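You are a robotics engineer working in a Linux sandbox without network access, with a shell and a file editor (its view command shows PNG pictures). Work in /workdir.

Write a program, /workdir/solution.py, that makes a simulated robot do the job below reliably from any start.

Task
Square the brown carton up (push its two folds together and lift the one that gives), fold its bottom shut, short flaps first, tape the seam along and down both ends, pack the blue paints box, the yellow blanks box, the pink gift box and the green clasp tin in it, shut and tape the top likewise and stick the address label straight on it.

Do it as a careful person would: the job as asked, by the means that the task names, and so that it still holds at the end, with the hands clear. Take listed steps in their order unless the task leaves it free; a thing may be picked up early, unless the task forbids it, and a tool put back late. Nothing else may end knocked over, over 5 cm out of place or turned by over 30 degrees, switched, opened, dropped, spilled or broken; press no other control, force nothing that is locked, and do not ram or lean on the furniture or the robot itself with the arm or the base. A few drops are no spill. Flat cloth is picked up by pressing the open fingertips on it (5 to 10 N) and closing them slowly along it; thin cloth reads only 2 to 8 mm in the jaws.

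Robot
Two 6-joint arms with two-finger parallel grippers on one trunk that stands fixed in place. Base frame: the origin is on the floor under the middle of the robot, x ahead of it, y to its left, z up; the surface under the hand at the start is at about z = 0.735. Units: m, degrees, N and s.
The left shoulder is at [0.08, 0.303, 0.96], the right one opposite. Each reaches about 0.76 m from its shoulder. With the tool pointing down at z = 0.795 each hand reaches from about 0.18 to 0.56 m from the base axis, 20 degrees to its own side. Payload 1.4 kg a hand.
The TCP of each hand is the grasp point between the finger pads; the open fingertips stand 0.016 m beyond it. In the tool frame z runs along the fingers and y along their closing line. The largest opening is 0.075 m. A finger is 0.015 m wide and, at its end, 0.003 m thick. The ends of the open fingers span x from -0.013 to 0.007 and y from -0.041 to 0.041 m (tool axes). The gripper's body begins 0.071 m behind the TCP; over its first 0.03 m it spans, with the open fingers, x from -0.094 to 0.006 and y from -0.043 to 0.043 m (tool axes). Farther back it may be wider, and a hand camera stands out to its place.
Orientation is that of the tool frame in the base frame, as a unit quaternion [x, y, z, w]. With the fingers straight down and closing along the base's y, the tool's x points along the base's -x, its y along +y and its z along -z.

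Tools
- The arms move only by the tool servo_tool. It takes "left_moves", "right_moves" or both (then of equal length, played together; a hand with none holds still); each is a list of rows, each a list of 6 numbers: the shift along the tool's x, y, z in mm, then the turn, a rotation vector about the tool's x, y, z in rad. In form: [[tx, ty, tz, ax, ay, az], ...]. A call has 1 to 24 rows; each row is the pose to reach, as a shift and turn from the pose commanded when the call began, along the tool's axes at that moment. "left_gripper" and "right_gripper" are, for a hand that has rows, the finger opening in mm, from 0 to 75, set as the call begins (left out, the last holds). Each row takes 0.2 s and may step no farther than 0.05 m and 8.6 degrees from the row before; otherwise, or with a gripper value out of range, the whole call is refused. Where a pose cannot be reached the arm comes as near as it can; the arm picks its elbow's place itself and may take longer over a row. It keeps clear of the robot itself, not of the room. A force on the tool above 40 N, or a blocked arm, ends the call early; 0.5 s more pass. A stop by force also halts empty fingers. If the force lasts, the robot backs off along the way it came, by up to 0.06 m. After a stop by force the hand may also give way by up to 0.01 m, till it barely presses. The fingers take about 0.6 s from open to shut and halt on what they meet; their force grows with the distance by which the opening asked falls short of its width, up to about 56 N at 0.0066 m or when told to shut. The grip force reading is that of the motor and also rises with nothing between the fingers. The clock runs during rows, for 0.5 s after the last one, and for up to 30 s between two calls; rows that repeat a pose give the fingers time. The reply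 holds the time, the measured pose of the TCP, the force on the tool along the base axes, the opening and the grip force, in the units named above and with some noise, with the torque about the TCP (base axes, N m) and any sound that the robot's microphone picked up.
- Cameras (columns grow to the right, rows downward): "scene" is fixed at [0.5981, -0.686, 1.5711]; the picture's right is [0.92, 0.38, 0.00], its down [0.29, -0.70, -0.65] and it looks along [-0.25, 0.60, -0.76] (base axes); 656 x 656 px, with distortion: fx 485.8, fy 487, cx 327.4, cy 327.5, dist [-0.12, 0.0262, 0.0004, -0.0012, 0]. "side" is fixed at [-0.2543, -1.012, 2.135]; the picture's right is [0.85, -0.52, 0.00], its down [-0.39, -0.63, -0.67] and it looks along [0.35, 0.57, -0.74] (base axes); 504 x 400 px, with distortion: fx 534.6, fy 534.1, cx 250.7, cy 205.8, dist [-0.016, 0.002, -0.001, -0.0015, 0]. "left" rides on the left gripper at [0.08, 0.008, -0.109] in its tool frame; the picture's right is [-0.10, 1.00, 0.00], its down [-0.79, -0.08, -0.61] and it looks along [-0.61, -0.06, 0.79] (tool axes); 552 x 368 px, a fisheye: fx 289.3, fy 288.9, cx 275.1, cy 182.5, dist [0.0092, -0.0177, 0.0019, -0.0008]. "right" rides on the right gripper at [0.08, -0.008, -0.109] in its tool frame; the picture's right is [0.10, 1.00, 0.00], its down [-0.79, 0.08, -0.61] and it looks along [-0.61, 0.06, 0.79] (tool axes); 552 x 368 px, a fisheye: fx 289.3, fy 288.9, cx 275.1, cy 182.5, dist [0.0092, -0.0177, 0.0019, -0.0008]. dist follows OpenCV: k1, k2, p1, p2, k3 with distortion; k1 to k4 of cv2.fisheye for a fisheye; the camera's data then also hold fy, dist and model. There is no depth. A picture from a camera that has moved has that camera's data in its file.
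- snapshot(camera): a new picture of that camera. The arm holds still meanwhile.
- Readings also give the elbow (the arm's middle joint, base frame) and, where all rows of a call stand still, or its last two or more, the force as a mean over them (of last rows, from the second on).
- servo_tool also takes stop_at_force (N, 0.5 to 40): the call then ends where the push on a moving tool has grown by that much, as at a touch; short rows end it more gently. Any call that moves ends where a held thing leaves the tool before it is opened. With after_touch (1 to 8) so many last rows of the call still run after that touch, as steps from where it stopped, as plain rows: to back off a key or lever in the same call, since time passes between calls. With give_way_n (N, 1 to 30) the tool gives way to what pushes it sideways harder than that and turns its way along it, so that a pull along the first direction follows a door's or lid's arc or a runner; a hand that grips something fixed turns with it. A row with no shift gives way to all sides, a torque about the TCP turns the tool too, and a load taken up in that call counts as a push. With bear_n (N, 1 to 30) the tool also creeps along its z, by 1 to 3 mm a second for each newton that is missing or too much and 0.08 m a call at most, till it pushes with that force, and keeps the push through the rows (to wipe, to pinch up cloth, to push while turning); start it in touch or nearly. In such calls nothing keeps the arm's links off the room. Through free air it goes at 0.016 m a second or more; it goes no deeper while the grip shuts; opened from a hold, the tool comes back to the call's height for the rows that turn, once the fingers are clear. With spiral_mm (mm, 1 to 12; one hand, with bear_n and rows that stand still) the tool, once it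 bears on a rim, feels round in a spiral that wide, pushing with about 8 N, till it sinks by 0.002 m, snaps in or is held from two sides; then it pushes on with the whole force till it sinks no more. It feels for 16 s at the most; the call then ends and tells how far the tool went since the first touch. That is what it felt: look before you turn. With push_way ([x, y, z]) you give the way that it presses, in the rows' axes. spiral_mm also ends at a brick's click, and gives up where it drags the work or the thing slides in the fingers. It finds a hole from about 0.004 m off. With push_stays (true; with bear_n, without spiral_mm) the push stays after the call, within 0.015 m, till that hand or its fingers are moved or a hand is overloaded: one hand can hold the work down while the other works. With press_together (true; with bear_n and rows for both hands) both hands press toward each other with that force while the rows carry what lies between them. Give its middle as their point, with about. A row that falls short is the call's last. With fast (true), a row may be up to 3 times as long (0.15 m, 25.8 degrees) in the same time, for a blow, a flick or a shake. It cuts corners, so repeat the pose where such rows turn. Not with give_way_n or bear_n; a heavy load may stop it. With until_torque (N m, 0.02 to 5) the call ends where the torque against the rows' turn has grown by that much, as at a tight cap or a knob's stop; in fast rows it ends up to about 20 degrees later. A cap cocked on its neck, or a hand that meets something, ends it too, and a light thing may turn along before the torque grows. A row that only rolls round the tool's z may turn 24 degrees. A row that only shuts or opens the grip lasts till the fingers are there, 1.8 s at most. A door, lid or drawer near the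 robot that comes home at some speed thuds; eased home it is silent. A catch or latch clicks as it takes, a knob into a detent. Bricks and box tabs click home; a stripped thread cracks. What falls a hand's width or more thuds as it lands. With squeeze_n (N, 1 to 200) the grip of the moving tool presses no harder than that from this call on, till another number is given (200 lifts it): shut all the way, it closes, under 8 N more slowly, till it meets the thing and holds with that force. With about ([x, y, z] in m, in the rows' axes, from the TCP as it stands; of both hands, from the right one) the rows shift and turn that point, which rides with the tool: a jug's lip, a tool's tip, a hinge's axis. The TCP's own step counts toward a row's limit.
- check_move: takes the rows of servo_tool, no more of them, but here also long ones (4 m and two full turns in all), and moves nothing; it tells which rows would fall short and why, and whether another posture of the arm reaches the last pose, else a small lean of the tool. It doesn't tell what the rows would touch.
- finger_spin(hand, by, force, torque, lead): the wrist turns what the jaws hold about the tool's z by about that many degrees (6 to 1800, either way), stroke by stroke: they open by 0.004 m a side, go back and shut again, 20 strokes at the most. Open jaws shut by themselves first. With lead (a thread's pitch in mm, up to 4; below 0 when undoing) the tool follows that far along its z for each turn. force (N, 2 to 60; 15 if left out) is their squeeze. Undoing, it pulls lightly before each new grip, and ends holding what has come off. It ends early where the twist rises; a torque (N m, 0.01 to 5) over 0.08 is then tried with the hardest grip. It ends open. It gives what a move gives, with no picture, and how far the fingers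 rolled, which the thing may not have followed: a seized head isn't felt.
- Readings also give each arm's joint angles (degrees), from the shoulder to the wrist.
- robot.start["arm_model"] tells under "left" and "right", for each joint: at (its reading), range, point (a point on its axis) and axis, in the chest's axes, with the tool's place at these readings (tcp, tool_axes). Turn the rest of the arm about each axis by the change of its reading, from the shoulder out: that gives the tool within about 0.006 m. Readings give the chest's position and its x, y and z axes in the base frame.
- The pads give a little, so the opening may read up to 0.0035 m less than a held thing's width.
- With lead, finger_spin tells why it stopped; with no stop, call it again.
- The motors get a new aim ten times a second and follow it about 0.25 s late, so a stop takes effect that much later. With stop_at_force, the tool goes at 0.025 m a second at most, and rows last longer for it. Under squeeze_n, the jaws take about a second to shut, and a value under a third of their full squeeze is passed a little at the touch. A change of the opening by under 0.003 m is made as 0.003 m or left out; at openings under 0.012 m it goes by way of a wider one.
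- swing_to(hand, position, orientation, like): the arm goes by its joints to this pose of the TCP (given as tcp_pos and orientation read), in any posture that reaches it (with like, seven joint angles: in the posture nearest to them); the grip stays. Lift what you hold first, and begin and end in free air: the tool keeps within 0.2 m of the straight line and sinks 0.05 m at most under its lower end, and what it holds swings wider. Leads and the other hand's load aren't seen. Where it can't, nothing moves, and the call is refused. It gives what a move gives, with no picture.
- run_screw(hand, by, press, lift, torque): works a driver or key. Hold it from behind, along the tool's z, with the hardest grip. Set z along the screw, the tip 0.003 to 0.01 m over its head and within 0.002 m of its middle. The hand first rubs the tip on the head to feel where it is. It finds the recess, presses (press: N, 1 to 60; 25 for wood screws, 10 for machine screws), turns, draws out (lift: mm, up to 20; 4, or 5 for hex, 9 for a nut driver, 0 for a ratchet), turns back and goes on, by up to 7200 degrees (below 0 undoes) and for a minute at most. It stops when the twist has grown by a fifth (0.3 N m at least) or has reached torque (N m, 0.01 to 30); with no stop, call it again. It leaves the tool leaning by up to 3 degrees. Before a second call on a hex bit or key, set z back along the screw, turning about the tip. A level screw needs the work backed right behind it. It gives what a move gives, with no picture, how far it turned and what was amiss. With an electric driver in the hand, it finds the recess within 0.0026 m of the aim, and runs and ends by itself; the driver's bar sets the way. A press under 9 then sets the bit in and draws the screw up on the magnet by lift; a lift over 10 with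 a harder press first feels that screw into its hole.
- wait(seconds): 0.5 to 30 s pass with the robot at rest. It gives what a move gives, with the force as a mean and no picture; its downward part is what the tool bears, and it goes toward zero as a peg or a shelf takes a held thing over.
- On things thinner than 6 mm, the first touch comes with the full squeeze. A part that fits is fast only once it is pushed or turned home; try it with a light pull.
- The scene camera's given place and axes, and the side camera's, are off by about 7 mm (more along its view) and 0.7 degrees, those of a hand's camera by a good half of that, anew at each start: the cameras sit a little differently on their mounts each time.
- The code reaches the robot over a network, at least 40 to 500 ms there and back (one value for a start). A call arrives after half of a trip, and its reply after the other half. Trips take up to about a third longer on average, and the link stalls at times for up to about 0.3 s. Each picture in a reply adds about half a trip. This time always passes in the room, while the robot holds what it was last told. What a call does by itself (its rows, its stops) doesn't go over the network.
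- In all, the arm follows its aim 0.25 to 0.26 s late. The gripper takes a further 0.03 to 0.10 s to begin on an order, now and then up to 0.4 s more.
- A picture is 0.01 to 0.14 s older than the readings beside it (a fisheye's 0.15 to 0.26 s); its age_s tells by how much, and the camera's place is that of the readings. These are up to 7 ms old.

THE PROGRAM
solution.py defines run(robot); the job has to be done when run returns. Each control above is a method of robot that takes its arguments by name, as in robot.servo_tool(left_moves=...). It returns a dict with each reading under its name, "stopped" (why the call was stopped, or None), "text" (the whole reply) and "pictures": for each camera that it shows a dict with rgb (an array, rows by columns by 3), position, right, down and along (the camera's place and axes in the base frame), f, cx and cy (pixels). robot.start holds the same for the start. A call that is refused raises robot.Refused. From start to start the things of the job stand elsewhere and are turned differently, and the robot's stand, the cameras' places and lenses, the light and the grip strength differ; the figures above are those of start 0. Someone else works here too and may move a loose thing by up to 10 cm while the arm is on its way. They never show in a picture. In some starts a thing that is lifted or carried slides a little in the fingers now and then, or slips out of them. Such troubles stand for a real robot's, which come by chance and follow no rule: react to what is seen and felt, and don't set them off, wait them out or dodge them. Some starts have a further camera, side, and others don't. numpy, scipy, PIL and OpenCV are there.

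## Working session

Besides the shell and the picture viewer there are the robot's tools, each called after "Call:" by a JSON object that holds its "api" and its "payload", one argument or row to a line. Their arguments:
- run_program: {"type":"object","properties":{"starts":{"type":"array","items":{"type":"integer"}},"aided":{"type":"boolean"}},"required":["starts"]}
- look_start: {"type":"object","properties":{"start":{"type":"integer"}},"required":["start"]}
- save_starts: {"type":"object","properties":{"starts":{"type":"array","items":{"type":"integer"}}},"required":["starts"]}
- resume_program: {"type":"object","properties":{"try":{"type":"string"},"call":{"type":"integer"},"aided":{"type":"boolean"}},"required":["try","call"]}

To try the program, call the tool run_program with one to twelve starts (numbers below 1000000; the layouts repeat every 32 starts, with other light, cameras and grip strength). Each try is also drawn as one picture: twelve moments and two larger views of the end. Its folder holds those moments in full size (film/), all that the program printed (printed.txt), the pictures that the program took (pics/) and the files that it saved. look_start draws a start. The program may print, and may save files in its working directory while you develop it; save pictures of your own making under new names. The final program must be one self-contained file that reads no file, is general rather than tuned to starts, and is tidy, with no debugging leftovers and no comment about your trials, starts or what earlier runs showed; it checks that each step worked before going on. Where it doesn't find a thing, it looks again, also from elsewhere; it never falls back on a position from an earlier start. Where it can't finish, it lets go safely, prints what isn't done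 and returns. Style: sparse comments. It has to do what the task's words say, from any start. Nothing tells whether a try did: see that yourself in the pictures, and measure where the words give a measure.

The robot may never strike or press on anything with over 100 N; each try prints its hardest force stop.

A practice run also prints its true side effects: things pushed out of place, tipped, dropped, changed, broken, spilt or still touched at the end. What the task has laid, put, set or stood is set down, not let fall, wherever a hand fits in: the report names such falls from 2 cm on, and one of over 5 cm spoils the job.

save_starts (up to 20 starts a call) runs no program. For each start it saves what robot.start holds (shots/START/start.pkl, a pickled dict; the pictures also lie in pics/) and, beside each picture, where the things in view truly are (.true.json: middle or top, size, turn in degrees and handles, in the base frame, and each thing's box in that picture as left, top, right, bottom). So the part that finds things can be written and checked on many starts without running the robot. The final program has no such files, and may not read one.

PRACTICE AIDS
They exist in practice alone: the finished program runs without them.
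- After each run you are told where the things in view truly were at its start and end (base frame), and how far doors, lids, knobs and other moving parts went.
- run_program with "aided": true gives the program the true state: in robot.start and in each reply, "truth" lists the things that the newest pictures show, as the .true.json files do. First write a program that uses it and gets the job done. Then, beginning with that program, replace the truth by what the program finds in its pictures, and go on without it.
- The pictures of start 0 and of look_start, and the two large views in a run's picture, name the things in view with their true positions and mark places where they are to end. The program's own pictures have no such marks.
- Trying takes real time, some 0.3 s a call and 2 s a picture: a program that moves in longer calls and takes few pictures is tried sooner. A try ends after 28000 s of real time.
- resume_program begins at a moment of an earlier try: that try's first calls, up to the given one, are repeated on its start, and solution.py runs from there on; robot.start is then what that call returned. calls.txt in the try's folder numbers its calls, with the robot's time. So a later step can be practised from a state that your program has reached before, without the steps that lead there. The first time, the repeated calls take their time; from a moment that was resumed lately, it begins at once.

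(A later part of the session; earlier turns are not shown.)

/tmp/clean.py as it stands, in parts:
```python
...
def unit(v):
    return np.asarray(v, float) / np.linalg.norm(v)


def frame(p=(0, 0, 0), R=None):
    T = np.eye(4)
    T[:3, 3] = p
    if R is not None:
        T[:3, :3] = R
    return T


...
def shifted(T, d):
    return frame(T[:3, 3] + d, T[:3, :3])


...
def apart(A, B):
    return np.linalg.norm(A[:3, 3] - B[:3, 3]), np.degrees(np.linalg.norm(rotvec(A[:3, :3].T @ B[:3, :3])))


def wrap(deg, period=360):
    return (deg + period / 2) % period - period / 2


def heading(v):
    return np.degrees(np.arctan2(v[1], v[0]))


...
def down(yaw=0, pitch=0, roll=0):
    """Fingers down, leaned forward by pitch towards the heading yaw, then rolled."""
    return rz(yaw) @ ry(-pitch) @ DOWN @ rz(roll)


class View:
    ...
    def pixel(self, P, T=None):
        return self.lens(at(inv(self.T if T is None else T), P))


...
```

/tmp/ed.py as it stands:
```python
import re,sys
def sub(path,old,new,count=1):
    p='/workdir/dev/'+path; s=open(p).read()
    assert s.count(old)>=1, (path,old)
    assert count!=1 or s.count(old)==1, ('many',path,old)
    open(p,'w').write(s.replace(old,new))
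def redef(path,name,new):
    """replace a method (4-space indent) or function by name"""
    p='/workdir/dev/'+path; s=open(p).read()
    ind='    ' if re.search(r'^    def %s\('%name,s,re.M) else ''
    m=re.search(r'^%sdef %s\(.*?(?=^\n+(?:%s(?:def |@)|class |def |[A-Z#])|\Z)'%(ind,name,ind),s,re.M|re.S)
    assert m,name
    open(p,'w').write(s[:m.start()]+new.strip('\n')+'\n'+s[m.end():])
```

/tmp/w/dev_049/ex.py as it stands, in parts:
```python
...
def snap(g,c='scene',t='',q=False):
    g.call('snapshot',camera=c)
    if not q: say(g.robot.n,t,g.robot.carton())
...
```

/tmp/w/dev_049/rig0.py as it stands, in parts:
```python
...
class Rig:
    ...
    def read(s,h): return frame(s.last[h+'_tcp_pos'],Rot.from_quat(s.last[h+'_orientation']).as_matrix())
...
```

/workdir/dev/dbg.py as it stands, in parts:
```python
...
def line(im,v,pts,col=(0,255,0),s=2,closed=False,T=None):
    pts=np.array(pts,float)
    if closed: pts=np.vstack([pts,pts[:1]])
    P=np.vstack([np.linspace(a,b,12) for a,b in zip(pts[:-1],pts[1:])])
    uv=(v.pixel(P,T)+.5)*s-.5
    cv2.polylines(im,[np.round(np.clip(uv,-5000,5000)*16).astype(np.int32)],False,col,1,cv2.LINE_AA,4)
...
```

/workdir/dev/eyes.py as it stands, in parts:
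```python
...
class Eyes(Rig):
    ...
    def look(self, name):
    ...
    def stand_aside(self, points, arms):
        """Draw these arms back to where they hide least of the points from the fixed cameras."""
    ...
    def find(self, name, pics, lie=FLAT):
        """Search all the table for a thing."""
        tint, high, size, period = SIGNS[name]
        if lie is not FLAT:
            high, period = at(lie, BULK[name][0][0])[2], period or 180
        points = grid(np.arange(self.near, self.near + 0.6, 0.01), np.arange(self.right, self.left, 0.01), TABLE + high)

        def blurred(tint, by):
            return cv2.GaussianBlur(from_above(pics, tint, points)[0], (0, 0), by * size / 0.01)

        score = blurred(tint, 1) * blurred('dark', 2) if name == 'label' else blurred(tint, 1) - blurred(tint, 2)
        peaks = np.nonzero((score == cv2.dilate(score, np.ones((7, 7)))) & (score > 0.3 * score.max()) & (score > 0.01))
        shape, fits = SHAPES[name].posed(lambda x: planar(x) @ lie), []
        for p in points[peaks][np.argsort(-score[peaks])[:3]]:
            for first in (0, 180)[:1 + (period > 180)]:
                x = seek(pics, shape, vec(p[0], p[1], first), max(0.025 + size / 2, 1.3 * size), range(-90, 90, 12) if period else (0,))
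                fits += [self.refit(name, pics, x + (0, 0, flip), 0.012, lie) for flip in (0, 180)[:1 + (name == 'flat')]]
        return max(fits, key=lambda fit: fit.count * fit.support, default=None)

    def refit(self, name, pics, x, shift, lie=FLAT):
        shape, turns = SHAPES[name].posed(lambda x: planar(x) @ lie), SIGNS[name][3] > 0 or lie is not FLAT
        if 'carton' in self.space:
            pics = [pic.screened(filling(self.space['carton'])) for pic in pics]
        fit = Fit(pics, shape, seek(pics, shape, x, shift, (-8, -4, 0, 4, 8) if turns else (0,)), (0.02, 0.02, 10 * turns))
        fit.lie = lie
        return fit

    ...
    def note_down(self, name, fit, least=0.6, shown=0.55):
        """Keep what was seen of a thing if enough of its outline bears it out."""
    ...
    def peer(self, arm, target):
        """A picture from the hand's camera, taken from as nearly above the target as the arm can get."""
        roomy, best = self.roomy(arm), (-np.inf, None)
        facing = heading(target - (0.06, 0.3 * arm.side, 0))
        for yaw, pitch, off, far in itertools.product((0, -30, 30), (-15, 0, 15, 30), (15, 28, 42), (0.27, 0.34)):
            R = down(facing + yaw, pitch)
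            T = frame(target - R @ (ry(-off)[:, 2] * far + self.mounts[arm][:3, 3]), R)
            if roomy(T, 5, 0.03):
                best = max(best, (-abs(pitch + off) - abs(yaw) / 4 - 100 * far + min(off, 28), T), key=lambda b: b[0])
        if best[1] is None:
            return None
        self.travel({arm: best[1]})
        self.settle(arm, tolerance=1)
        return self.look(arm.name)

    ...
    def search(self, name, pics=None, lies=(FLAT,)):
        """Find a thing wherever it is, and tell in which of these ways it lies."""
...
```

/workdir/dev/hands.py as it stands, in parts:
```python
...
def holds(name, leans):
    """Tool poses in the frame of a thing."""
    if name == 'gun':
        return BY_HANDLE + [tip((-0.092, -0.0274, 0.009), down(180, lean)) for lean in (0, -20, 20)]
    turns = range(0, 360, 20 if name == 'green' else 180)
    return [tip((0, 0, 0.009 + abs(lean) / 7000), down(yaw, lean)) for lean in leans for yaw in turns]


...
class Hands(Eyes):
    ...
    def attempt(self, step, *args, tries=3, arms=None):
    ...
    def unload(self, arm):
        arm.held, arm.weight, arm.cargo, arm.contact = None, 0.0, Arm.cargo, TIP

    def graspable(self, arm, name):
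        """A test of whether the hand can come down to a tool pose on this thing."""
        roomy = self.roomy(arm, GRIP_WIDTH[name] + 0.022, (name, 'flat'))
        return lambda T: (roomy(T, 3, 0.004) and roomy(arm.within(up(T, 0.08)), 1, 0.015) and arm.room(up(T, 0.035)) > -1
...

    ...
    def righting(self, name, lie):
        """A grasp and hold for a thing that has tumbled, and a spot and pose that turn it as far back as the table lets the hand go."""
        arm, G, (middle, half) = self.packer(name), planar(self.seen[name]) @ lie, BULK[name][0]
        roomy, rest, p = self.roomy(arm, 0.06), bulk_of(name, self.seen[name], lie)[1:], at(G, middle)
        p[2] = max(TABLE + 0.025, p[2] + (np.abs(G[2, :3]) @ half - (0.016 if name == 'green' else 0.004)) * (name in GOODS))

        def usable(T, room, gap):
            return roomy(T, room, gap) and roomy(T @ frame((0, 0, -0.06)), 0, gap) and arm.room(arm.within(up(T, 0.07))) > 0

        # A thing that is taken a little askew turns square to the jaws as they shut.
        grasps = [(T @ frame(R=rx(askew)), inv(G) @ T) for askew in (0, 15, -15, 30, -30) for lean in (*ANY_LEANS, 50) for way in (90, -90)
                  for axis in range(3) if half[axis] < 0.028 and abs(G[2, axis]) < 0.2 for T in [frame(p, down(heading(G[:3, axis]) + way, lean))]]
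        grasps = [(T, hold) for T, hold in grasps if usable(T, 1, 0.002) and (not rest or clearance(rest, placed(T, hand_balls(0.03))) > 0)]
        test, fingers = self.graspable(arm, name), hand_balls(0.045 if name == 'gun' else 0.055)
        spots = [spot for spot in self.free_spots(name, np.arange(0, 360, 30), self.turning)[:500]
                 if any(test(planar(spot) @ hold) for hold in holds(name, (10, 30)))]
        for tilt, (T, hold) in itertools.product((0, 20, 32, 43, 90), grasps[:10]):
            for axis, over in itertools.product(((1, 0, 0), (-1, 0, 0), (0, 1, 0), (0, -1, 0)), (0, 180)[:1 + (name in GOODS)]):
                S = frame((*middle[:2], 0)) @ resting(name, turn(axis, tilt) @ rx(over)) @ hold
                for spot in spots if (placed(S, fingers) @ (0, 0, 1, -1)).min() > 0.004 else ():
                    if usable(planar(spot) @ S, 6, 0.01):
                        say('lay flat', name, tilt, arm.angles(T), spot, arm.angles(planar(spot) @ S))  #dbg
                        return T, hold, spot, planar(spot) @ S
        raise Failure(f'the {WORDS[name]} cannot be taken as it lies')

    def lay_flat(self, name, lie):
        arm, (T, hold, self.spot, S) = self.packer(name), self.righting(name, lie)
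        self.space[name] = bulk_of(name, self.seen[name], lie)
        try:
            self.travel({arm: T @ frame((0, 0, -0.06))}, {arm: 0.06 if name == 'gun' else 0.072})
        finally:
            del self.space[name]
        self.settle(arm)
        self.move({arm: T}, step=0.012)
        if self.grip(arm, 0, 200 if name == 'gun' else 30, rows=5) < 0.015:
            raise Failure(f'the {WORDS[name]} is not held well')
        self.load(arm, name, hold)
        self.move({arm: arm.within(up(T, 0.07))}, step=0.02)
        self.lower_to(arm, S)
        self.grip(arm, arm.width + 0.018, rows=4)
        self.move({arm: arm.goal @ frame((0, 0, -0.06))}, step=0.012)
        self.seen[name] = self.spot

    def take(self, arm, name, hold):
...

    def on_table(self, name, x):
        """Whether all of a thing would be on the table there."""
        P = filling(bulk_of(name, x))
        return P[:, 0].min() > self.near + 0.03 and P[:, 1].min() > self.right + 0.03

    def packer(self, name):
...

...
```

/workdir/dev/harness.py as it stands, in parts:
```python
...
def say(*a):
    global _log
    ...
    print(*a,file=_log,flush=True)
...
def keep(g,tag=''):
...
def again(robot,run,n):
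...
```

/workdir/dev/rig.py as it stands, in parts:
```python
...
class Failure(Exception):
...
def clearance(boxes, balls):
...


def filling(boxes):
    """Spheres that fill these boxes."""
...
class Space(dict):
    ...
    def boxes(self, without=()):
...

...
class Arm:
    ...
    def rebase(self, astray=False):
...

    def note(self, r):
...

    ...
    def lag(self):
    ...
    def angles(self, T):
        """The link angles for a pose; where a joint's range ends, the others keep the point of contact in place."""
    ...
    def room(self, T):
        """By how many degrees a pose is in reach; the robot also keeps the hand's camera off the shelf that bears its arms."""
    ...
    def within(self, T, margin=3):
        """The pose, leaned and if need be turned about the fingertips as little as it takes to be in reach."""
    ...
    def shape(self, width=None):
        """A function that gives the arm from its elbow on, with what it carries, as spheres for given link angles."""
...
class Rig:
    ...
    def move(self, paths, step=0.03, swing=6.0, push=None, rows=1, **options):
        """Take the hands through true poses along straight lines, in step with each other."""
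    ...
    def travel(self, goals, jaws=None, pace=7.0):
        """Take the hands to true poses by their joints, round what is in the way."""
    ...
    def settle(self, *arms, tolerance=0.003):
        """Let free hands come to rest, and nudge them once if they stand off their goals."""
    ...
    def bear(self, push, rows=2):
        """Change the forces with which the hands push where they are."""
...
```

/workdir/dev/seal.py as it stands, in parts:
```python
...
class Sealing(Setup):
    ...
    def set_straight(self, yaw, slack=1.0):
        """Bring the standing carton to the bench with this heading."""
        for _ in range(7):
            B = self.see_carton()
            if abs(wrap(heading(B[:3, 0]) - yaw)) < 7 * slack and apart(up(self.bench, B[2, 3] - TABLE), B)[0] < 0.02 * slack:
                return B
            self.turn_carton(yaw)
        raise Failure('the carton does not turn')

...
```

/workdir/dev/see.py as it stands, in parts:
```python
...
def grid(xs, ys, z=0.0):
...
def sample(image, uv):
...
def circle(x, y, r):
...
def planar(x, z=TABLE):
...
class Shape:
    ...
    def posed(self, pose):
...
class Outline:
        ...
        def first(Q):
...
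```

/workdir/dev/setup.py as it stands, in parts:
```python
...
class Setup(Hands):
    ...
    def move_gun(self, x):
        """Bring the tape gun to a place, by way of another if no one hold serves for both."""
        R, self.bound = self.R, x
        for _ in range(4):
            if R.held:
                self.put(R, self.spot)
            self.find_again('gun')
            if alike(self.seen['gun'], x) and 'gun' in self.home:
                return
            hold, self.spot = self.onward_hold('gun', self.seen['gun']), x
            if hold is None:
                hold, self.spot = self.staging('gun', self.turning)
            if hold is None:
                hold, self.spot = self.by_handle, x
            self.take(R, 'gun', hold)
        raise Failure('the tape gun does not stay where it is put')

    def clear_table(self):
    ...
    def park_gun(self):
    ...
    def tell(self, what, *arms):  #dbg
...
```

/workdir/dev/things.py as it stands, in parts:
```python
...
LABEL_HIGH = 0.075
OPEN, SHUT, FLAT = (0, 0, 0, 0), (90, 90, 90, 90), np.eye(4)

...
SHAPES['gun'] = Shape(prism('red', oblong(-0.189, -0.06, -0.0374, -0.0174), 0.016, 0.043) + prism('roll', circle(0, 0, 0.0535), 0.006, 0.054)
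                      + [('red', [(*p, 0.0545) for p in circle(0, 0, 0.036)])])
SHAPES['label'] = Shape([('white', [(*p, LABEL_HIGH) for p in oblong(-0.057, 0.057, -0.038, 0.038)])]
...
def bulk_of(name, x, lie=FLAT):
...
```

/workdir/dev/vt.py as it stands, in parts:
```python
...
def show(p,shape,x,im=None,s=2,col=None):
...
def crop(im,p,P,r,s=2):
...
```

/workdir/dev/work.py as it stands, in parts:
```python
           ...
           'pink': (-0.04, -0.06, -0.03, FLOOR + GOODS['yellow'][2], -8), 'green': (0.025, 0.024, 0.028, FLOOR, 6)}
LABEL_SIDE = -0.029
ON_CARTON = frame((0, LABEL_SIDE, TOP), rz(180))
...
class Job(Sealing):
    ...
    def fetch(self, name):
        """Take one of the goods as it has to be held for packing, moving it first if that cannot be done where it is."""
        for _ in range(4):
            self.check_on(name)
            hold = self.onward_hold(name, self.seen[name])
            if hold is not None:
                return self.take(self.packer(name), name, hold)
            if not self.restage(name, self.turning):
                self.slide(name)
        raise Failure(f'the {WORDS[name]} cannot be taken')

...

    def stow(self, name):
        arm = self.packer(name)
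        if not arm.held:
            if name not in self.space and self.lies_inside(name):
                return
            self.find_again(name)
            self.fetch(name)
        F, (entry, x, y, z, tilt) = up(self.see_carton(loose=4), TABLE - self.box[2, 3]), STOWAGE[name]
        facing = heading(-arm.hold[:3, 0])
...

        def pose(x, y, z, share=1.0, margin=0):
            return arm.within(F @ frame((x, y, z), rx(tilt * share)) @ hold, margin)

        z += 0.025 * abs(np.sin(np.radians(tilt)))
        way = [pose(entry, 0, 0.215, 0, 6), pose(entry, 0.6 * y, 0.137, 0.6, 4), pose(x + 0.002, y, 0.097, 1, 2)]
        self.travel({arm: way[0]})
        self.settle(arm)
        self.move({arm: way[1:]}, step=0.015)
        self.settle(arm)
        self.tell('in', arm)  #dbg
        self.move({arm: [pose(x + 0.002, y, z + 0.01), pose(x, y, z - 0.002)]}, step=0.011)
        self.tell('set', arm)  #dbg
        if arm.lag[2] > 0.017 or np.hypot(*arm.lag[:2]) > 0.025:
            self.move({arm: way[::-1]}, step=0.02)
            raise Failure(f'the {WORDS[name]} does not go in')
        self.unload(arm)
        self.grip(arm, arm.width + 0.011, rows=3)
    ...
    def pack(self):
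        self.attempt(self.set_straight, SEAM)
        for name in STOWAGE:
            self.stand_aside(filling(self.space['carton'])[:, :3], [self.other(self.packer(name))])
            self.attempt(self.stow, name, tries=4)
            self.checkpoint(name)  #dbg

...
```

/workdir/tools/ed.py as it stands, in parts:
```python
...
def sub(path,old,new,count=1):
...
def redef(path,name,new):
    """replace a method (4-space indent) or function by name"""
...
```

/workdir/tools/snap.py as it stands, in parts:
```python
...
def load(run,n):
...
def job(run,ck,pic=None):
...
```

View /tmp/a.png

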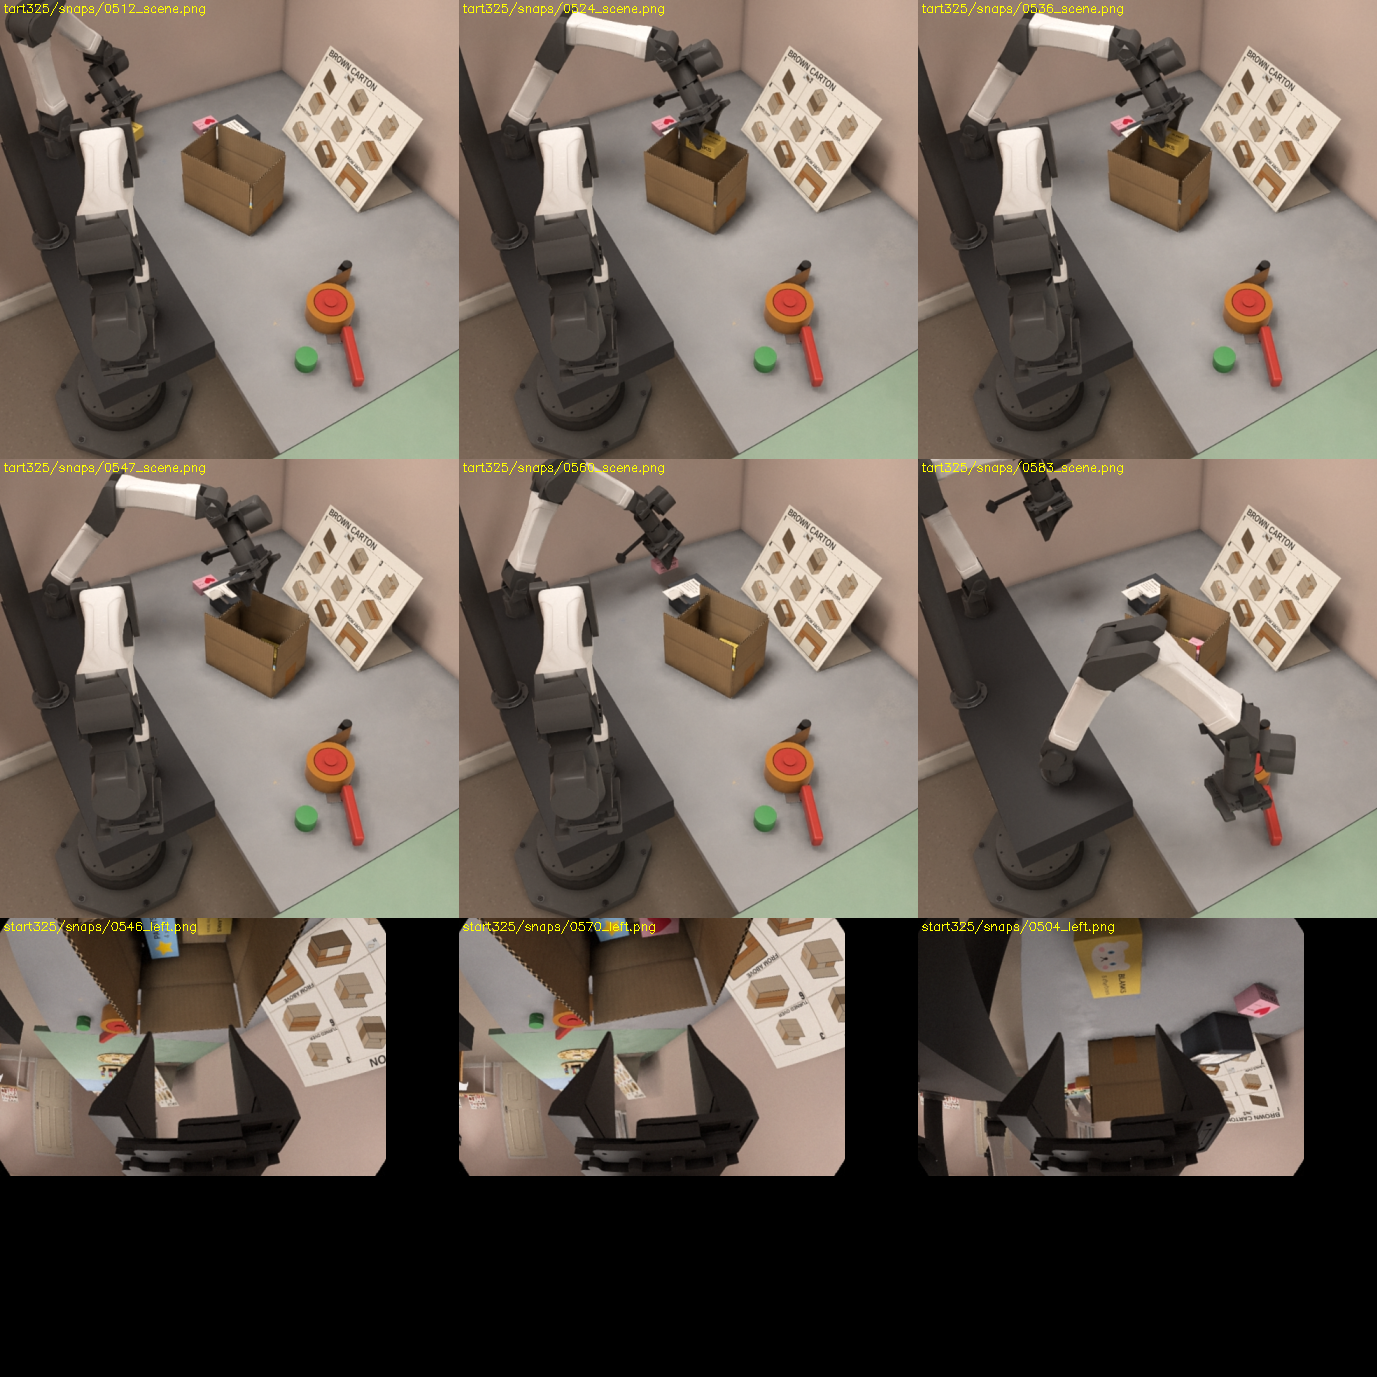

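```bash
cd /workdir && python3 - <<'E'
exec(open('tools/ed.py').read())
sub('work','''        def pose(x, y, z, share=1.0, margin=0):
            return arm.within(F @ frame((x, y, z), rx(tilt * share)) @ hold, margin)

        z += 0.025 * abs(np.sin(np.radians(tilt)))
        way = [pose(entry, 0, 0.215, 0, 6), pose(entry, 0.6 * y, 0.137, 0.6, 4), pose(x + 0.002, y, 0.097, 1, 2)]
        self.travel({arm: way[0]})
        self.settle(arm)
        self.move({arm: way[1:]}, step=0.015)
        self.settle(arm)
        self.tell('in', arm)  #dbg
        self.move({arm: [pose(x + 0.002, y, z + 0.01), pose(x, y, z - 0.002)]}, step=0.011)
        self.tell('set', arm)  #dbg
        if arm.lag[2] > 0.017 or np.hypot(*arm.lag[:2]) > 0.025:
            self.move({arm: way[::-1]}, step=0.02)
            raise Failure(f'the {WORDS[name]} does not go in')
''','''        # The hand and its camera only fit between the short flaps at about this lean.
        pitch = arm.side * (next(leans) - np.degrees(np.arccos(-hold[2, 2])))

        def pose(x, y, z, share=1.0, margin=0):
            return arm.within(F @ frame((x, y, z), rx(tilt * share) @ ry(pitch)) @ hold, margin)

        def check(most):
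            if arm.lag[2] > most or np.hypot(*arm.lag[:2]) > 0.025:
                self.move({arm: way[::-1]}, step=0.02)
                raise Failure(f'the {WORDS[name]} does not go in')

        z += 0.025 * abs(np.sin(np.radians(tilt))) + GOODS[name][0] / 2 * abs(np.sin(np.radians(pitch)))
        way = [pose(entry, 0, 0.215, 0, 6), pose(entry, 0.6 * y, 0.137, 0.6, 4), pose(x + 0.002, y, 0.097, 1, 2)]
        self.travel({arm: way[0]})
        self.settle(arm)
        self.move({arm: way[1:]}, step=0.015)
        self.settle(arm)
        self.tell('in', arm)  #dbg
        for high in np.linspace(0.097, z + 0.01, 4)[1:]:
            self.move({arm: pose(x + 0.002, y, high)}, step=0.011)
            check(0.017)
        self.move({arm: pose(x, y, z - 0.002)}, step=0.008)
        self.tell('set', arm)  #dbg
        check(0.017)
''')
sub('work',"def check(most):\n            if arm.lag[2] > most or","def check():\n            if arm.lag[2] > 0.017 or")
sub('work',"check(0.017)","check()",2)
sub('work',"    def stow(self, name):","    def stow(self, name, leans):")
sub('work',"            self.attempt(self.stow, name, tries=4)","            self.attempt(self.stow, name, itertools.cycle(STOWING_LEANS[name == 'green']), tries=5)")
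sub('work',"LABEL_SIDE = -0.029","STOWING_LEANS = (28, 24, 31), (10, 7, 13)\nLABEL_SIDE = -0.029")
E
cat > /tmp/t1.py <<'E'
exec(open('/workdir/tools/snap.py').read())
g=job('109_start325',499)
for name,lean,want in (('yellow',35,28),('green',15,10),('green',5,10)):
    arm=g.packer(name); h=holds(name,[lean])[0]
    facing=heading(-h[:3,0]); hold=frame(R=rz(90+90*arm.side-facing+wrap(facing,180)*(name!='green')))@h
    pitch=arm.side*(want-np.degrees(np.arccos(-hold[2,2])))
    print(name,pitch,hold[:3,2],np.degrees(np.arccos(-(ry(pitch)@hold[:3,2])[2])))
p=load('109_start329',257); print([t for t in p.truth if 'gun' in t['name']])
E
python3 /tmp/t1.py; ls runs/109_start329/snaps | grep png | awk -F_ '$1>=225 && $1<=262' | tr '\n' ' '; awk '$1>=236 && $1<=242' runs/109_start329/trace.txt | cut -c1-200;  sed -n '/^class Shape/,$p' dev/see.py
```

```text
yellow -7.0 [-0.574  0.    -0.819] 28.000000000000007
green 4.9999999999999964 [ 0.259  0.    -0.966] 9.999999999999975
green -5.000000000000008 [ 0.087  0.    -0.996] 10.000000000000012
0242_scene.png 0245_right.png 0247_scene.png 0250_right.png 0252_scene.png 0256_left.png 0258_scene.png 0261_scene.png 236 236 lay_strip/roll/move r 2 ok q [ 27.  -3. 137. -44.  -2.  36.] dq [ 0.2  0.2 -0.4  0.  -0.5 -0.5] push [-0.  0. -3.] P [-1.  -1.5 -1.8] F [ 0.6 -0.2  0.8] lag 2 w 0.0217
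237 237 lay_strip/roll/move r 4 ok q [ 32.  -9. 115. -15.  -8.  20.] dq [ 0.1 -0.4 -0.3 -0.1  0.2  0.3] push [0. 0. 0.] P [ 0.6  0.4 -0.8] F [ 1.  -0.8 -2.4] lag 29 w 0.0217
239 239 attempt/withdraw/move r 3 ok q [ 12.   1. 109.  14.  -2. -34.] dq [-0. -0. -0.  0.  0.  0.] push [0. 0. 0.] P [-0. -0.  0.] F [-0.3  0.8 -0.2] lag 2 w 0.03
241 241 find_again/stand_aside/travel r 10 ok q [  0. -12. 101.  78.  -0.   0.] dq [-0.2  0.3 -0.7 -1.   0.4 -1.2] push [0. 0. 0.] P [-0.8  0.1 -0.4] F [-0.6  0.6 -1.4] lag 10 w 0.03
class Shape:
    """Convex faces with their tints; corners(x) places them by parameters that begin with x, y and yaw."""

    def __init__(self, faces, corners=None):
        size = max(len(face) for _, face in faces)
        self.tints = np.array([tint for tint, _ in faces])
        self.faces = np.array([polygon(face, size) for _, face in faces])
        self.corners = corners or (lambda x: at(planar(x), self.faces))

    def posed(self, pose):
        return Shape(list(zip(self.tints, self.faces)), lambda x: at(pose(x), self.faces))


class Outline:
    """Points on those edges of a shape that a picture should show."""

    def __init__(self, pic, shape, x, gap=4):
        self.pic, faces, eye = pic, shape.corners(x), pic.T[:3, 3]
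        edges = np.roll(faces, -1, 1) - faces
        middles, normals = faces.mean(1), units(np.cross(edges[:, 0], edges[:, 1]))
        inward = np.cross(normals[:, None], edges)
        pitch = np.linalg.norm(middles.mean(0) - eye) / pic.f[0]
        lengths = np.linalg.norm(edges, axis=2)
        counts = np.ceil(lengths / max(gap * pitch, lengths.sum() / 900)).astype(int).ravel()
        index = np.repeat(np.arange(counts.size), counts)
        share = ((np.arange(len(index)) - (np.cumsum(counts) - counts)[index] + 0.5) / counts[index])[:, None]
        f, k = np.divmod(index, faces.shape[1])
        P = faces[f, k] + share * edges[f, k]
        out = units(np.cross(edges[f, k], P - eye))
        out *= np.sign((out * (P - middles[f])).sum(1, keepdims=True)) * np.linalg.norm(P - eye, axis=1, keepdims=True) / pic.f[0]

        def first(Q):
            depth = ((middles - eye) * normals).sum(1) / ((Q - eye) @ normals.T + 1e-12)
            hits = eye + depth.T[..., None] * (Q - eye)
            within = (hits @ inward.transpose(0, 2, 1) - (faces * inward).sum(2)[:, None] > -1e-12).all(2).T
            depth = np.where(within & (depth > 0), depth, np.inf)
            return np.where(depth.min(1) < np.inf, depth.argmin(1), -1), depth.min(1)

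        (inner, _), (outer, depth) = first(P - 1.5 * out), first(P + 1.5 * out)
        alike = (outer >= 0) & (shape.tints[outer] == shape.tints[f])
        bent = np.abs((normals[outer] * normals[f]).sum(1)) < 0.8
        keep = (inner == f) & (depth > 0.985) & (~alike | bent)
        self.whole = (keep & ~alike).sum()
        keep &= pic.shows(P) & pic.shows(P + 3 * out)
        self.f, self.k, self.share, self.alike = f[keep], k[keep], share[keep], alike[keep]
        self.tints, self.P = shape.tints[self.f], P[keep]
        self.uv = pic.pixel(self.P)
        along = pic.pixel(self.P + 1e-3 * units(edges[f, k][keep])) - self.uv
        self.normal = units(along[:, ::-1] * (1, -1))
        self.normal *= np.sign(((pic.pixel(self.P + out[keep]) - self.uv) * self.normal).sum(1, keepdims=True))

    def pixels(self, faces):
        a, b = faces[self.f, self.k], faces[self.f, (self.k + 1) % faces.shape[1]]
        return self.pic.pixel(a + self.share * (b - a))

    def evidence(self, uv):
        found = np.zeros(uv.shape[:-1], np.float32)
        for tint in set(self.tints):
            found[self.tints == tint] = sample(self.pic.tint(tint), uv[self.tints == tint])
        return found

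    def measure(self, reach):
        """How many pixels outside each point the picture's edge lies, and whether one was found."""
        steps = np.arange(-reach - 2.5, reach + 2.6, 0.5)
        line = self.uv[:, None] + self.normal[:, None] * steps[:, None]
        colour, tint = sample(self.pic.colour, line), self.evidence(line)
        before, after = colour[:, 2:-8] + colour[:, 4:-6], colour[:, 6:-4] + colour[:, 8:-2]
        step = np.linalg.norm(before - after, axis=2)
        contrast = step / np.maximum(before[..., 0], after[..., 0]).clip(120)
        gate = tint[:, :-10] * np.where(self.alike[:, None], tint[:, 10:], 1 - 0.75 * tint[:, 10:])
        peak = (step > np.roll(step, 1, 1)) & (step >= np.roll(step, -1, 1))
        peak[:, [0, -1]] = False
        steps = steps[5:-5]
        score = peak * gate * np.minimum(contrast, 0.25) * (1 - 0.4 * (steps / reach) ** 2)
        i, best = np.arange(len(line)), score.argmax(1).clip(1, len(steps) - 2)
        a, b, c = (step[i, best + d] for d in (-1, 0, 1))
        offset = steps[best] + np.clip(0.25 * (a - c) / np.minimum(a - 2 * b + c, -1e-6), -0.25, 0.25)
        return offset, (score[i, best] > 0.045) & (~self.alike | (reach < 4))


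def seek(pics, shape, x, shift, turns):
    """The best of all shifts and these turns of a shape, by its tint inside its outline and the lack of it outside."""
    moves = grid(*[np.linspace(-shift, shift, 1 + 2 * min(9, int(shift / 0.004 + 1)))] * 2).reshape(-1, 3)
    best = (-np.inf, x)
    for yaw in turns:
        trial, score = np.r_[x[:2], x[2] + yaw, x[3:]], np.zeros(len(moves))
        for pic in pics:
            edge = Outline(pic, shape, trial)
            if len(edge.P):
                spacing = max(1.0, shift / 18 * pic.f[0] / np.linalg.norm(edge.P.mean(0) - pic.T[:3, 3]))
                uv = pic.pixel(edge.P[:, None] + moves)
                for d in (1.3 * spacing, 3 * spacing + 1):
                    across = d * edge.normal[:, None]
                    score += (edge.evidence(uv - across) - edge.evidence(uv + across))[~edge.alike].sum(0)
        best = max(best, (score.max(), np.r_[trial[:2] + moves[score.argmax(), :2], trial[2:]]), key=lambda b: b[0])
    return best[1]


def likeness(pics, shape, x):
    """How much of a shape's outline has its tint inside and not outside."""
    total = 0
    for edge in (Outline(pic, shape, x) for pic in pics):
        inside, outside = (edge.evidence(edge.uv + d * edge.normal)[~edge.alike] for d in (-2, 3))
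        total += (inside - outside - 0.35).sum()
    return total


class Fit:
    """A shape's parameters drawn onto the edges in pictures; support is the share of its outline that they bear out."""

    def __init__(self, pics, shape, x, spread, reaches=(6, 4, 3, 2.5), prior=None):
        x, spread = np.array(x, float), np.array(spread, float)
        prior, free = x.copy() if prior is None else prior, np.nonzero(spread)[0]
        for reach in reaches:
            nudged = [shape.corners(x + 1e-3 * spread[i] * (np.arange(len(x)) == i)) for i in free]
            parts, self.shown = [], 0
            for pic in pics:
                edge = Outline(pic, shape, x)
                slopes = np.array([((edge.pixels(c) - edge.uv) * edge.normal).sum(1) * 1e3 for c in nudged]).T
                parts.append((slopes, *edge.measure(reach), ~edge.alike))
                self.shown = max(self.shown, (~edge.alike).sum() / (edge.whole + 1))
            slopes, offset, found, rim = (np.concatenate(p) for p in zip(*parts))
            step, lag = np.zeros(len(free)), (prior - x)[free] / spread[free]
            for scale in np.geomspace(reach, max(0.6, reach / 5), 8):
                weight = 0.5 * found / (1 + ((offset - slopes @ step) / scale) ** 2)
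                self.sureness = slopes.T * weight @ slopes
                step = np.linalg.solve(self.sureness + np.eye(len(free)), slopes.T * weight @ offset + lag)
            x[free] += step * spread[free]
        self.x, self.sureness = x, self.sureness / np.outer(spread[free], spread[free])
        self.count = int((found & rim & (np.abs(offset - slopes @ step) < 1.5)).sum())
        self.support = self.count / max(rim.sum(), 12)Traceback (most recent call last):
  File "/tmp/t1.py", line 8, in <module>
    p=load('109_start329',257); print([t for t in p.truth if 'gun' in t['name']])
  File "<string>", line 7, in load
IndexError: list index out of range
```

```bash
cd /workdir && cat > /tmp/t2.py <<'E'
exec(open('/workdir/tools/snap.py').read())
g=job('109_start329',217)
ims=[]
lie=LIES['gun'][1]; shape=SHAPES['gun'].posed(lambda x:planar(x)@lie); x=vec(0.663,-0.362,196)
for n in (258,245,250):
    p=load('109_start329',n); print([t for t in p.truth if 'gun' in t['name']])
    raw=cv2.imread(glob.glob(f'/workdir/runs/109_start329/snaps/{n:04d}_*.png')[0]); c=at(planar(x)@lie,(-0.04,0,0.03))
    ims.append(np.vstack([cv2.resize(crop(im,p,c,110 if n==258 else 150),(420,420)) for im in (raw,show(p,shape,x))]))
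cv2.imwrite('/tmp/a.png',np.hstack(ims))
print(g.space['board'],g.near,g.right)
E
python3 /tmp/t2.py; sed -n 1,200p dev/see.py | sed -n '1,/^class Shape/p' | grep -n "TINTS\|def \|: (" | head -40; sed -n '/^TINTS/,/^$/p' dev/see.py
```

```text
[{'name': 'red tape gun', 'centre': [0.575, -0.368, 0.762], 'size': [0.307, 0.125, 0.058], 'yaw': -162.0, 'tilt': 176, 'foot_top_z': [0.722, 0.803], 'handles': [[0.669, -0.356, 0.756]]}]
[{'name': 'red tape gun', 'centre': [0.575, -0.368, 0.762], 'size': [0.307, 0.125, 0.058], 'yaw': -162.0, 'tilt': 176, 'foot_top_z': [0.722, 0.803], 'handles': [[0.669, -0.356, 0.756]]}]
[{'name': 'red tape gun', 'centre': [0.575, -0.368, 0.762], 'size': [0.307, 0.125, 0.058], 'yaw': -162.0, 'tilt': 176, 'foot_top_z': [0.722, 0.803], 'handles': [[0.669, -0.356, 0.756]]}]
[(array([[ 0.964,  0.07 ,  0.258,  0.771],
       [-0.067,  0.998, -0.018, -0.075],
       [-0.259,  0.   ,  0.966,  0.854],
       [ 0.   ,  0.   ,  0.   ,  1.   ]]), (0.1, np.float64(0.2767276972396078), 0.17))] 0.24000000000000013 -0.5499999999999998
5:TINTS = {'card': (58, 13, 0.18, 0.31), 'tape': (62, 12, 0.48, 0.66), 'roll': (58, 16, 0.07, 0.2), 'red': (11, 13, 0.12, 0.3), 'pink': (-14, 13, 0.08, 0.2),
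6:         'yellow': (81, 9, 0.2, 0.4), 'green': (140, 15, 0.23, 0.36), 'blue': (212, 25, 0.06, 0.14)}
9:def ramp(x, low, high):
13:def units(v):
17:def grid(xs, ys, z=0.0):
21:def sample(image, uv):
28:def behind(eye, P, balls):
42:    def __init__(self, data, T, blind, cast=None):
59:    def tint(self, name):
63:            if name in TINTS:
64:                hue, off, low, high = TINTS[name]
68:                low, high = {'white': (0.7, 1.35), 'dark': (0.7, 0.5), 'table': (0.4, 0.6)}[name]
69:                match = ramp(self.grey, low, high) * ramp(strength, *{'table': (0.1, 0.05)}.get(name, (0.35, 0.2)))
73:    def shows(self, P):
78:    def screened(self, balls):
84:def polygon(corners, size=16):
88:def prism(tint, rim, low, high):
94:def oblong(x0, x1, y0, y1):
98:def circle(x, y, r):
102:def planar(x, z=TABLE):
TINTS = {'card': (58, 13, 0.18, 0.31), 'tape': (62, 12, 0.48, 0.66), 'roll': (58, 16, 0.07, 0.2), 'red': (11, 13, 0.12, 0.3), 'pink': (-14, 13, 0.08, 0.2),
         'yellow': (81, 9, 0.2, 0.4), 'green': (140, 15, 0.23, 0.36), 'blue': (212, 25, 0.06, 0.14)}
```

View /tmp/a.png

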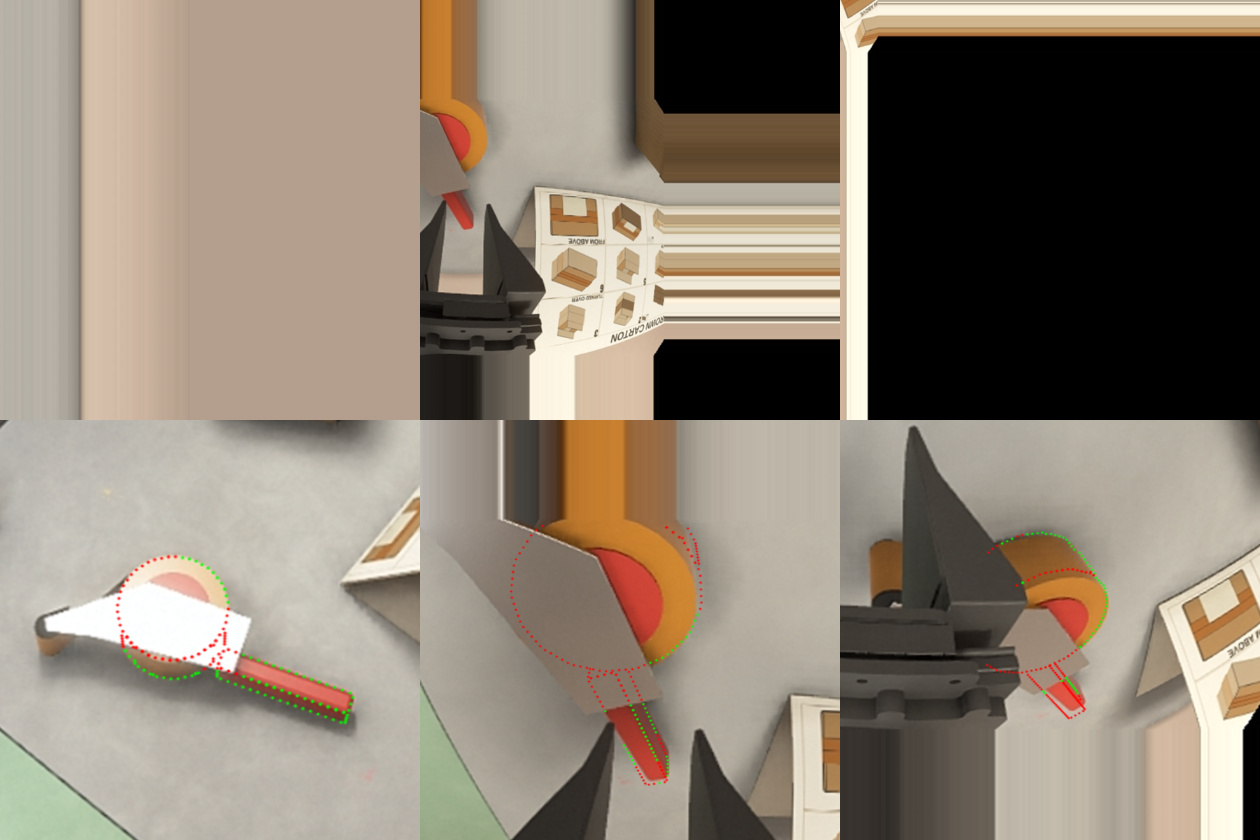

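```bash
cd /workdir && cat > /tmp/t3.py <<'E'
exec(open('/workdir/tools/snap.py').read())
import time
g=job('109_start329',217)
lie=LIES['gun'][1]; x=vec(0.663,-0.362,196); G=planar(x)@lie
p=load('109_start329',258); c=p.pixel(at(G,(-0.04,0,0.03))[None])[0]
# plate corners in the 420-px crop
P=at(G,grid(np.arange(-0.12,0.14,0.002),np.arange(-0.1,0.06,0.002),0.0))
w=sample(p.grey,p.pixel(P))
im=np.clip(w.T[::-1]*120,0,255).astype(np.uint8); im=cv2.cvtColor(cv2.resize(im,None,fx=6,fy=6),cv2.COLOR_GRAY2BGR)
for k in np.arange(-0.12,0.14,0.02): cv2.putText(im,'%d'%round(k*1000),(int((k+0.12)*3000),12),0,0.4,(0,0,255)); cv2.line(im,(int((k+0.12)*3000),0),(int((k+0.12)*3000),480),(0,0,255))
for k in np.arange(-0.1,0.06,0.02): cv2.putText(im,'%d'%round(k*1000),(0,int((0.06-k)*3000)),0,0.4,(255,0,0)); cv2.line(im,(0,int((0.06-k)*3000)),(780,int((0.06-k)*3000)),(255,0,0))
cv2.imwrite('/tmp/a.png',im)
g.unload(g.R); g.space.pop('gun',0)
for a in g.arms: a.push=NONE
q=vec(0,-12,101,78,0,0); g.L.aim=vec(60,-12,101,78,0,0); g.R.aim=q
for dx in (0,0.05,0.09,0.14,0.18):
    g.seen['gun']=x-(dx,0,0); t=time.time()
    try: g.righting('gun',lie)
    except Failure as e: print(dx,e)
    print(round(time.time()-t,1))
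E
python3 /tmp/t3.py
```

```text
0 the tape gun cannot be taken as it lies
1.5
lay flat gun 90 [-12.208  70.539  48.442  42.     27.119 -27.403] [ 0.44  -0.34  83.991] [  0.123  60.248  89.44   41.632 -59.282 -77.933]
1.6
lay flat gun 90 [ -8.812  52.663  83.835  16.746  12.128 -21.812] [ 0.44  -0.34  83.991] [  0.123  60.248  89.44   41.632 -59.282 -77.933]
1.6
lay flat gun 90 [ -5.455  68.367  50.534  61.998   0.071 -21.456] [ 0.59  -0.43  16.218] [-42.249  33.596 134.248 -76.295  58.461  -0.922]
1.7
lay flat gun 90 [ -5.921  57.349  72.362  51.189   0.064 -21.921] [ 0.59  -0.43  16.218] [-42.249  33.596 134.248 -76.295  58.461  -0.922]
1.6
```

View /tmp/a.png

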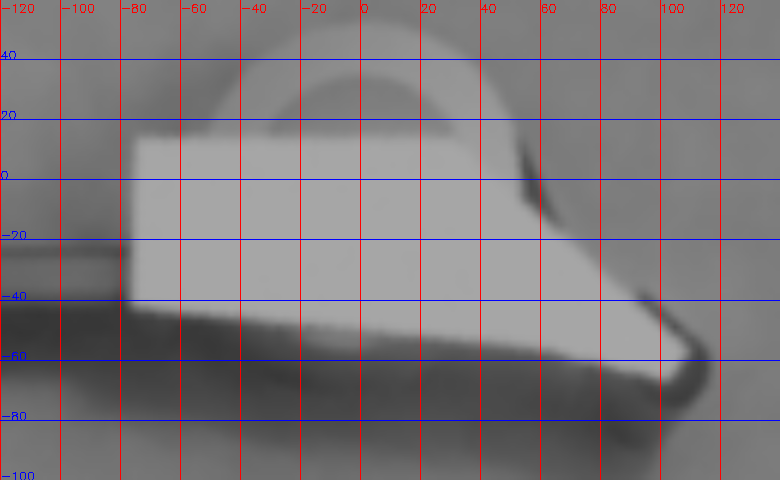

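```bash
cd /workdir && python3 - <<'E'
exec(open('tools/ed.py').read())
sub('things',"""                      + [('red', [(*p, 0.0545) for p in circle(0, 0, 0.036)])])""","""                      + [('red', [(*p, 0.0545) for p in circle(0, 0, 0.036)]), ('steel', [(*p, 0.001) for p in GUN_PLATE])])""")
sub('things',"OPEN, SHUT, FLAT =","GUN_PLATE = (-0.076, -0.042), (0.06, -0.056), (0.06, -0.013), (0.03, 0.014), (-0.076, 0.014)\nOPEN, SHUT, FLAT =")
sub('see',"keep = (inner == f) & (depth > 0.985) & (~alike | bent)","keep = (inner == f) & (depth > 0.985) & (~alike | bent) & (shape.tints[f] != 'steel')")
sub('hands',"""            if lie is not FLAT:
                del self.space[name]
                self.lay_flat(name, lie)
        raise""","""            if lie is not FLAT:
                try:
                    self.lay_flat(name, lie)
                finally:
                    self.space.pop(name, None)
        raise""")
sub('hands',"for _ in range(4):\n            if name in self.space or self.packer","for _ in range(7):\n            if name in self.space or self.packer")
sub('hands',"        raise Failure(f'the {WORDS[name]} cannot be taken as it lies')\n","        return None\n")
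sub('hands',"""        arm, (T, hold, self.spot, S) = self.packer(name), self.righting(name, lie)
        self.space[name] = bulk_of(name, self.seen[name], lie)
        try:
            self.travel({arm: T @ frame((0, 0, -0.06))}, {arm: 0.06 if name == 'gun' else 0.072})
        finally:
            del self.space[name]
        self.settle(arm)
""","""        arm, bulk = self.packer(name), self.space.pop(name)
        plan, self.space[name] = self.righting(name, lie), bulk
        if plan is None:
            return self.slide(name, lie)
        T, hold, self.spot, S = plan
        self.travel({arm: T @ frame((0, 0, -0.06))}, {arm: 0.06 if name == 'gun' else 0.072})
        del self.space[name]
        self.settle(arm)
""")
redef('hands','slides','''
    def slides(self, name, lie):
        """Poses of a fingertip on top of a thing, with shifts that bring it nearer or into the open; the best first."""
        arm, x = self.packer(name), self.seen[name]
        roomy, test, others = self.roomy(arm, 0, (name,)), self.graspable(arm, name), self.space.boxes((name,))
        G, options = planar(x) @ lie, []
        top = vec(*at(G, BULK[name][name == 'gun'][0])[:2], at(G, SHAPES[name].faces)[..., 2].max())
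        inward = unit(vec(0.06 - x[0], 0.3 * arm.side - x[1], 0))
        for aside, far in itertools.product((0, 25, -25, 55, -55, 90, -90), (0.05, 0.09)):
            shift = rz(aside) @ inward * far
            gap = min(clearance(others, filling(bulk_of(name, x + s * shift, lie))) for s in (0.5, 1))
            gain = min(gap, 0.015) * 3000 + 30 * (lie is FLAT and any(test(planar(x + shift) @ hold) for hold in holds(name, ANY_LEANS)))
            for lean, roll, past in itertools.product((20, 35, 45, 55, 65), (0, 90, -90), (0.01, 0, -0.01)):
                T = tip(top - past * unit(shift), down(heading(-inward), lean, roll))
                if self.on_table(name, x + shift, lie) and all(roomy(shifted(T, d), 0, 0.004) for d in (NONE, shift)):
                    options.append((gain + min(arm.room(T), 6) * 3 - lean / (2 if roll else 1.5) + 100 * shift @ inward + 800 * past, T, shift))
        return [option[1:] for option in sorted(options, key=lambda option: -option[0])]
''')
redef('hands','slide','''
    def slide(self, name, lie=FLAT):
        """Slide a thing that cannot be grasped where it is under a fingertip, in another posture if it does not follow."""
        arm, tried, push = self.packer(name), [], vec(0, 0, -12 if name == 'gun' else -8)
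        for _ in range(4):
            x = self.seen[name]
            T, shift = next(((T, shift) for T, shift in self.slides(name, lie) if all(apart(T, S)[1] > 5 for S in tried)), (None, None))
            if T is None:
                break
            tried.append(T)
            say('slide', name, shift, arm.angles(T))  #dbg
            self.travel({arm: arm.within(up(T @ frame((0, 0, -0.04)), 0.035), 1)}, {arm: 0})
            self.settle(arm)
            self.note_down(name, self.refit(name, [self.look(arm.name)], x, 0.025, lie), 0.5, 0.3)
            x, T = self.seen[name], shifted(T, (self.seen[name] - x) * (1, 1, 0))
            self.move({arm: [arm.within(up(T, 0.03), -1), arm.within(up(T, 0.005), -1)]}, step=0.012)
            self.bear({arm: push})
            self.tell('on it', arm)  #dbg
            self.move({arm: shifted(T, shift)}, step=0.012, push={arm: push - push[2] / 4 * unit(shift)})
            self.tell('slid', arm)  #dbg
            self.bear({arm: NONE})
            self.move({arm: arm.within(up(arm.goal, 0.05))})
            self.seen[name], self.space[name] = x + shift, bulk_of(name, x + shift, lie)
            self.stand_aside(vec(*x[:2], TABLE)[None], [arm])
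            if self.search(name, lies=[lie] if lie is FLAT else LIES[name]) is not lie or (self.seen[name] - x)[:2] @ unit(shift)[:2] > 0.02:
                return
        raise Failure(f'the {WORDS[name]} is out of reach')
''')
sub('hands','''    def on_table(self, name, x):
        """Whether all of a thing would be on the table there."""
        P = filling(bulk_of(name, x))''','''    def on_table(self, name, x, lie=FLAT):
        """Whether all of a thing would be on the table there."""
        P = filling(bulk_of(name, x, lie))''')
sub('setup',"""            if hold is None:
                hold, self.spot = self.by_handle, x
            self.take(R, 'gun', hold)""","""            if hold is None:
                hold, self.spot = self.by_handle, x
            if R.room(planar(self.seen['gun']) @ hold) < -4:
                self.home.setdefault('gun', self.seen['gun'])
                self.slide('gun')
            else:
                self.take(R, 'gun', hold)""")
sub('setup',"R, self.bound = self.R, x\n        for _ in range(4):","R, self.bound = self.R, x\n        for _ in range(6):")
E
grep -n "^109\|checkpoint" runs/109_start329/log.txt | head; cat > solution.py <<'E'
import sys; sys.path.insert(0,'/workdir/dev')
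from work import *
from harness import *
@guarded
def run(robot):
    g=again(robot,'109_start329',217); g.robot.n=241
    for a in g.arms: a.note(robot.start); a.rebase(astray=True)
    g.unload(g.R); g.space.pop('gun',0)
    g.park_gun(); keep(g,'parked')
    g.attempt(g.tape_end,0.055,False); say('done')
E
sed -n 236,243p runs/109_start329/calls.txt
```

```text
31:== checkpoint 70 finding the things
37:== checkpoint 92 making room
44:109 (14, np.float64(0.006), np.float64(0.001)) l lag [-2. -0.  1.] P [  1. -15.  -2.] r lag [-0.  8.  2.] P [-0. 12.  2.] 
60:== checkpoint 135 squaring the carton
77:== checkpoint 171 short
107:== checkpoint 217 gun
236 417.4 s servo_tool
237 419.7 s servo_tool
238 424.6 s servo_tool
239 425.9 s servo_tool
240 426.8 s swing_to
241 429.6 s servo_tool
242 429.8 s snapshot
243 436.6 s servo_tool
```

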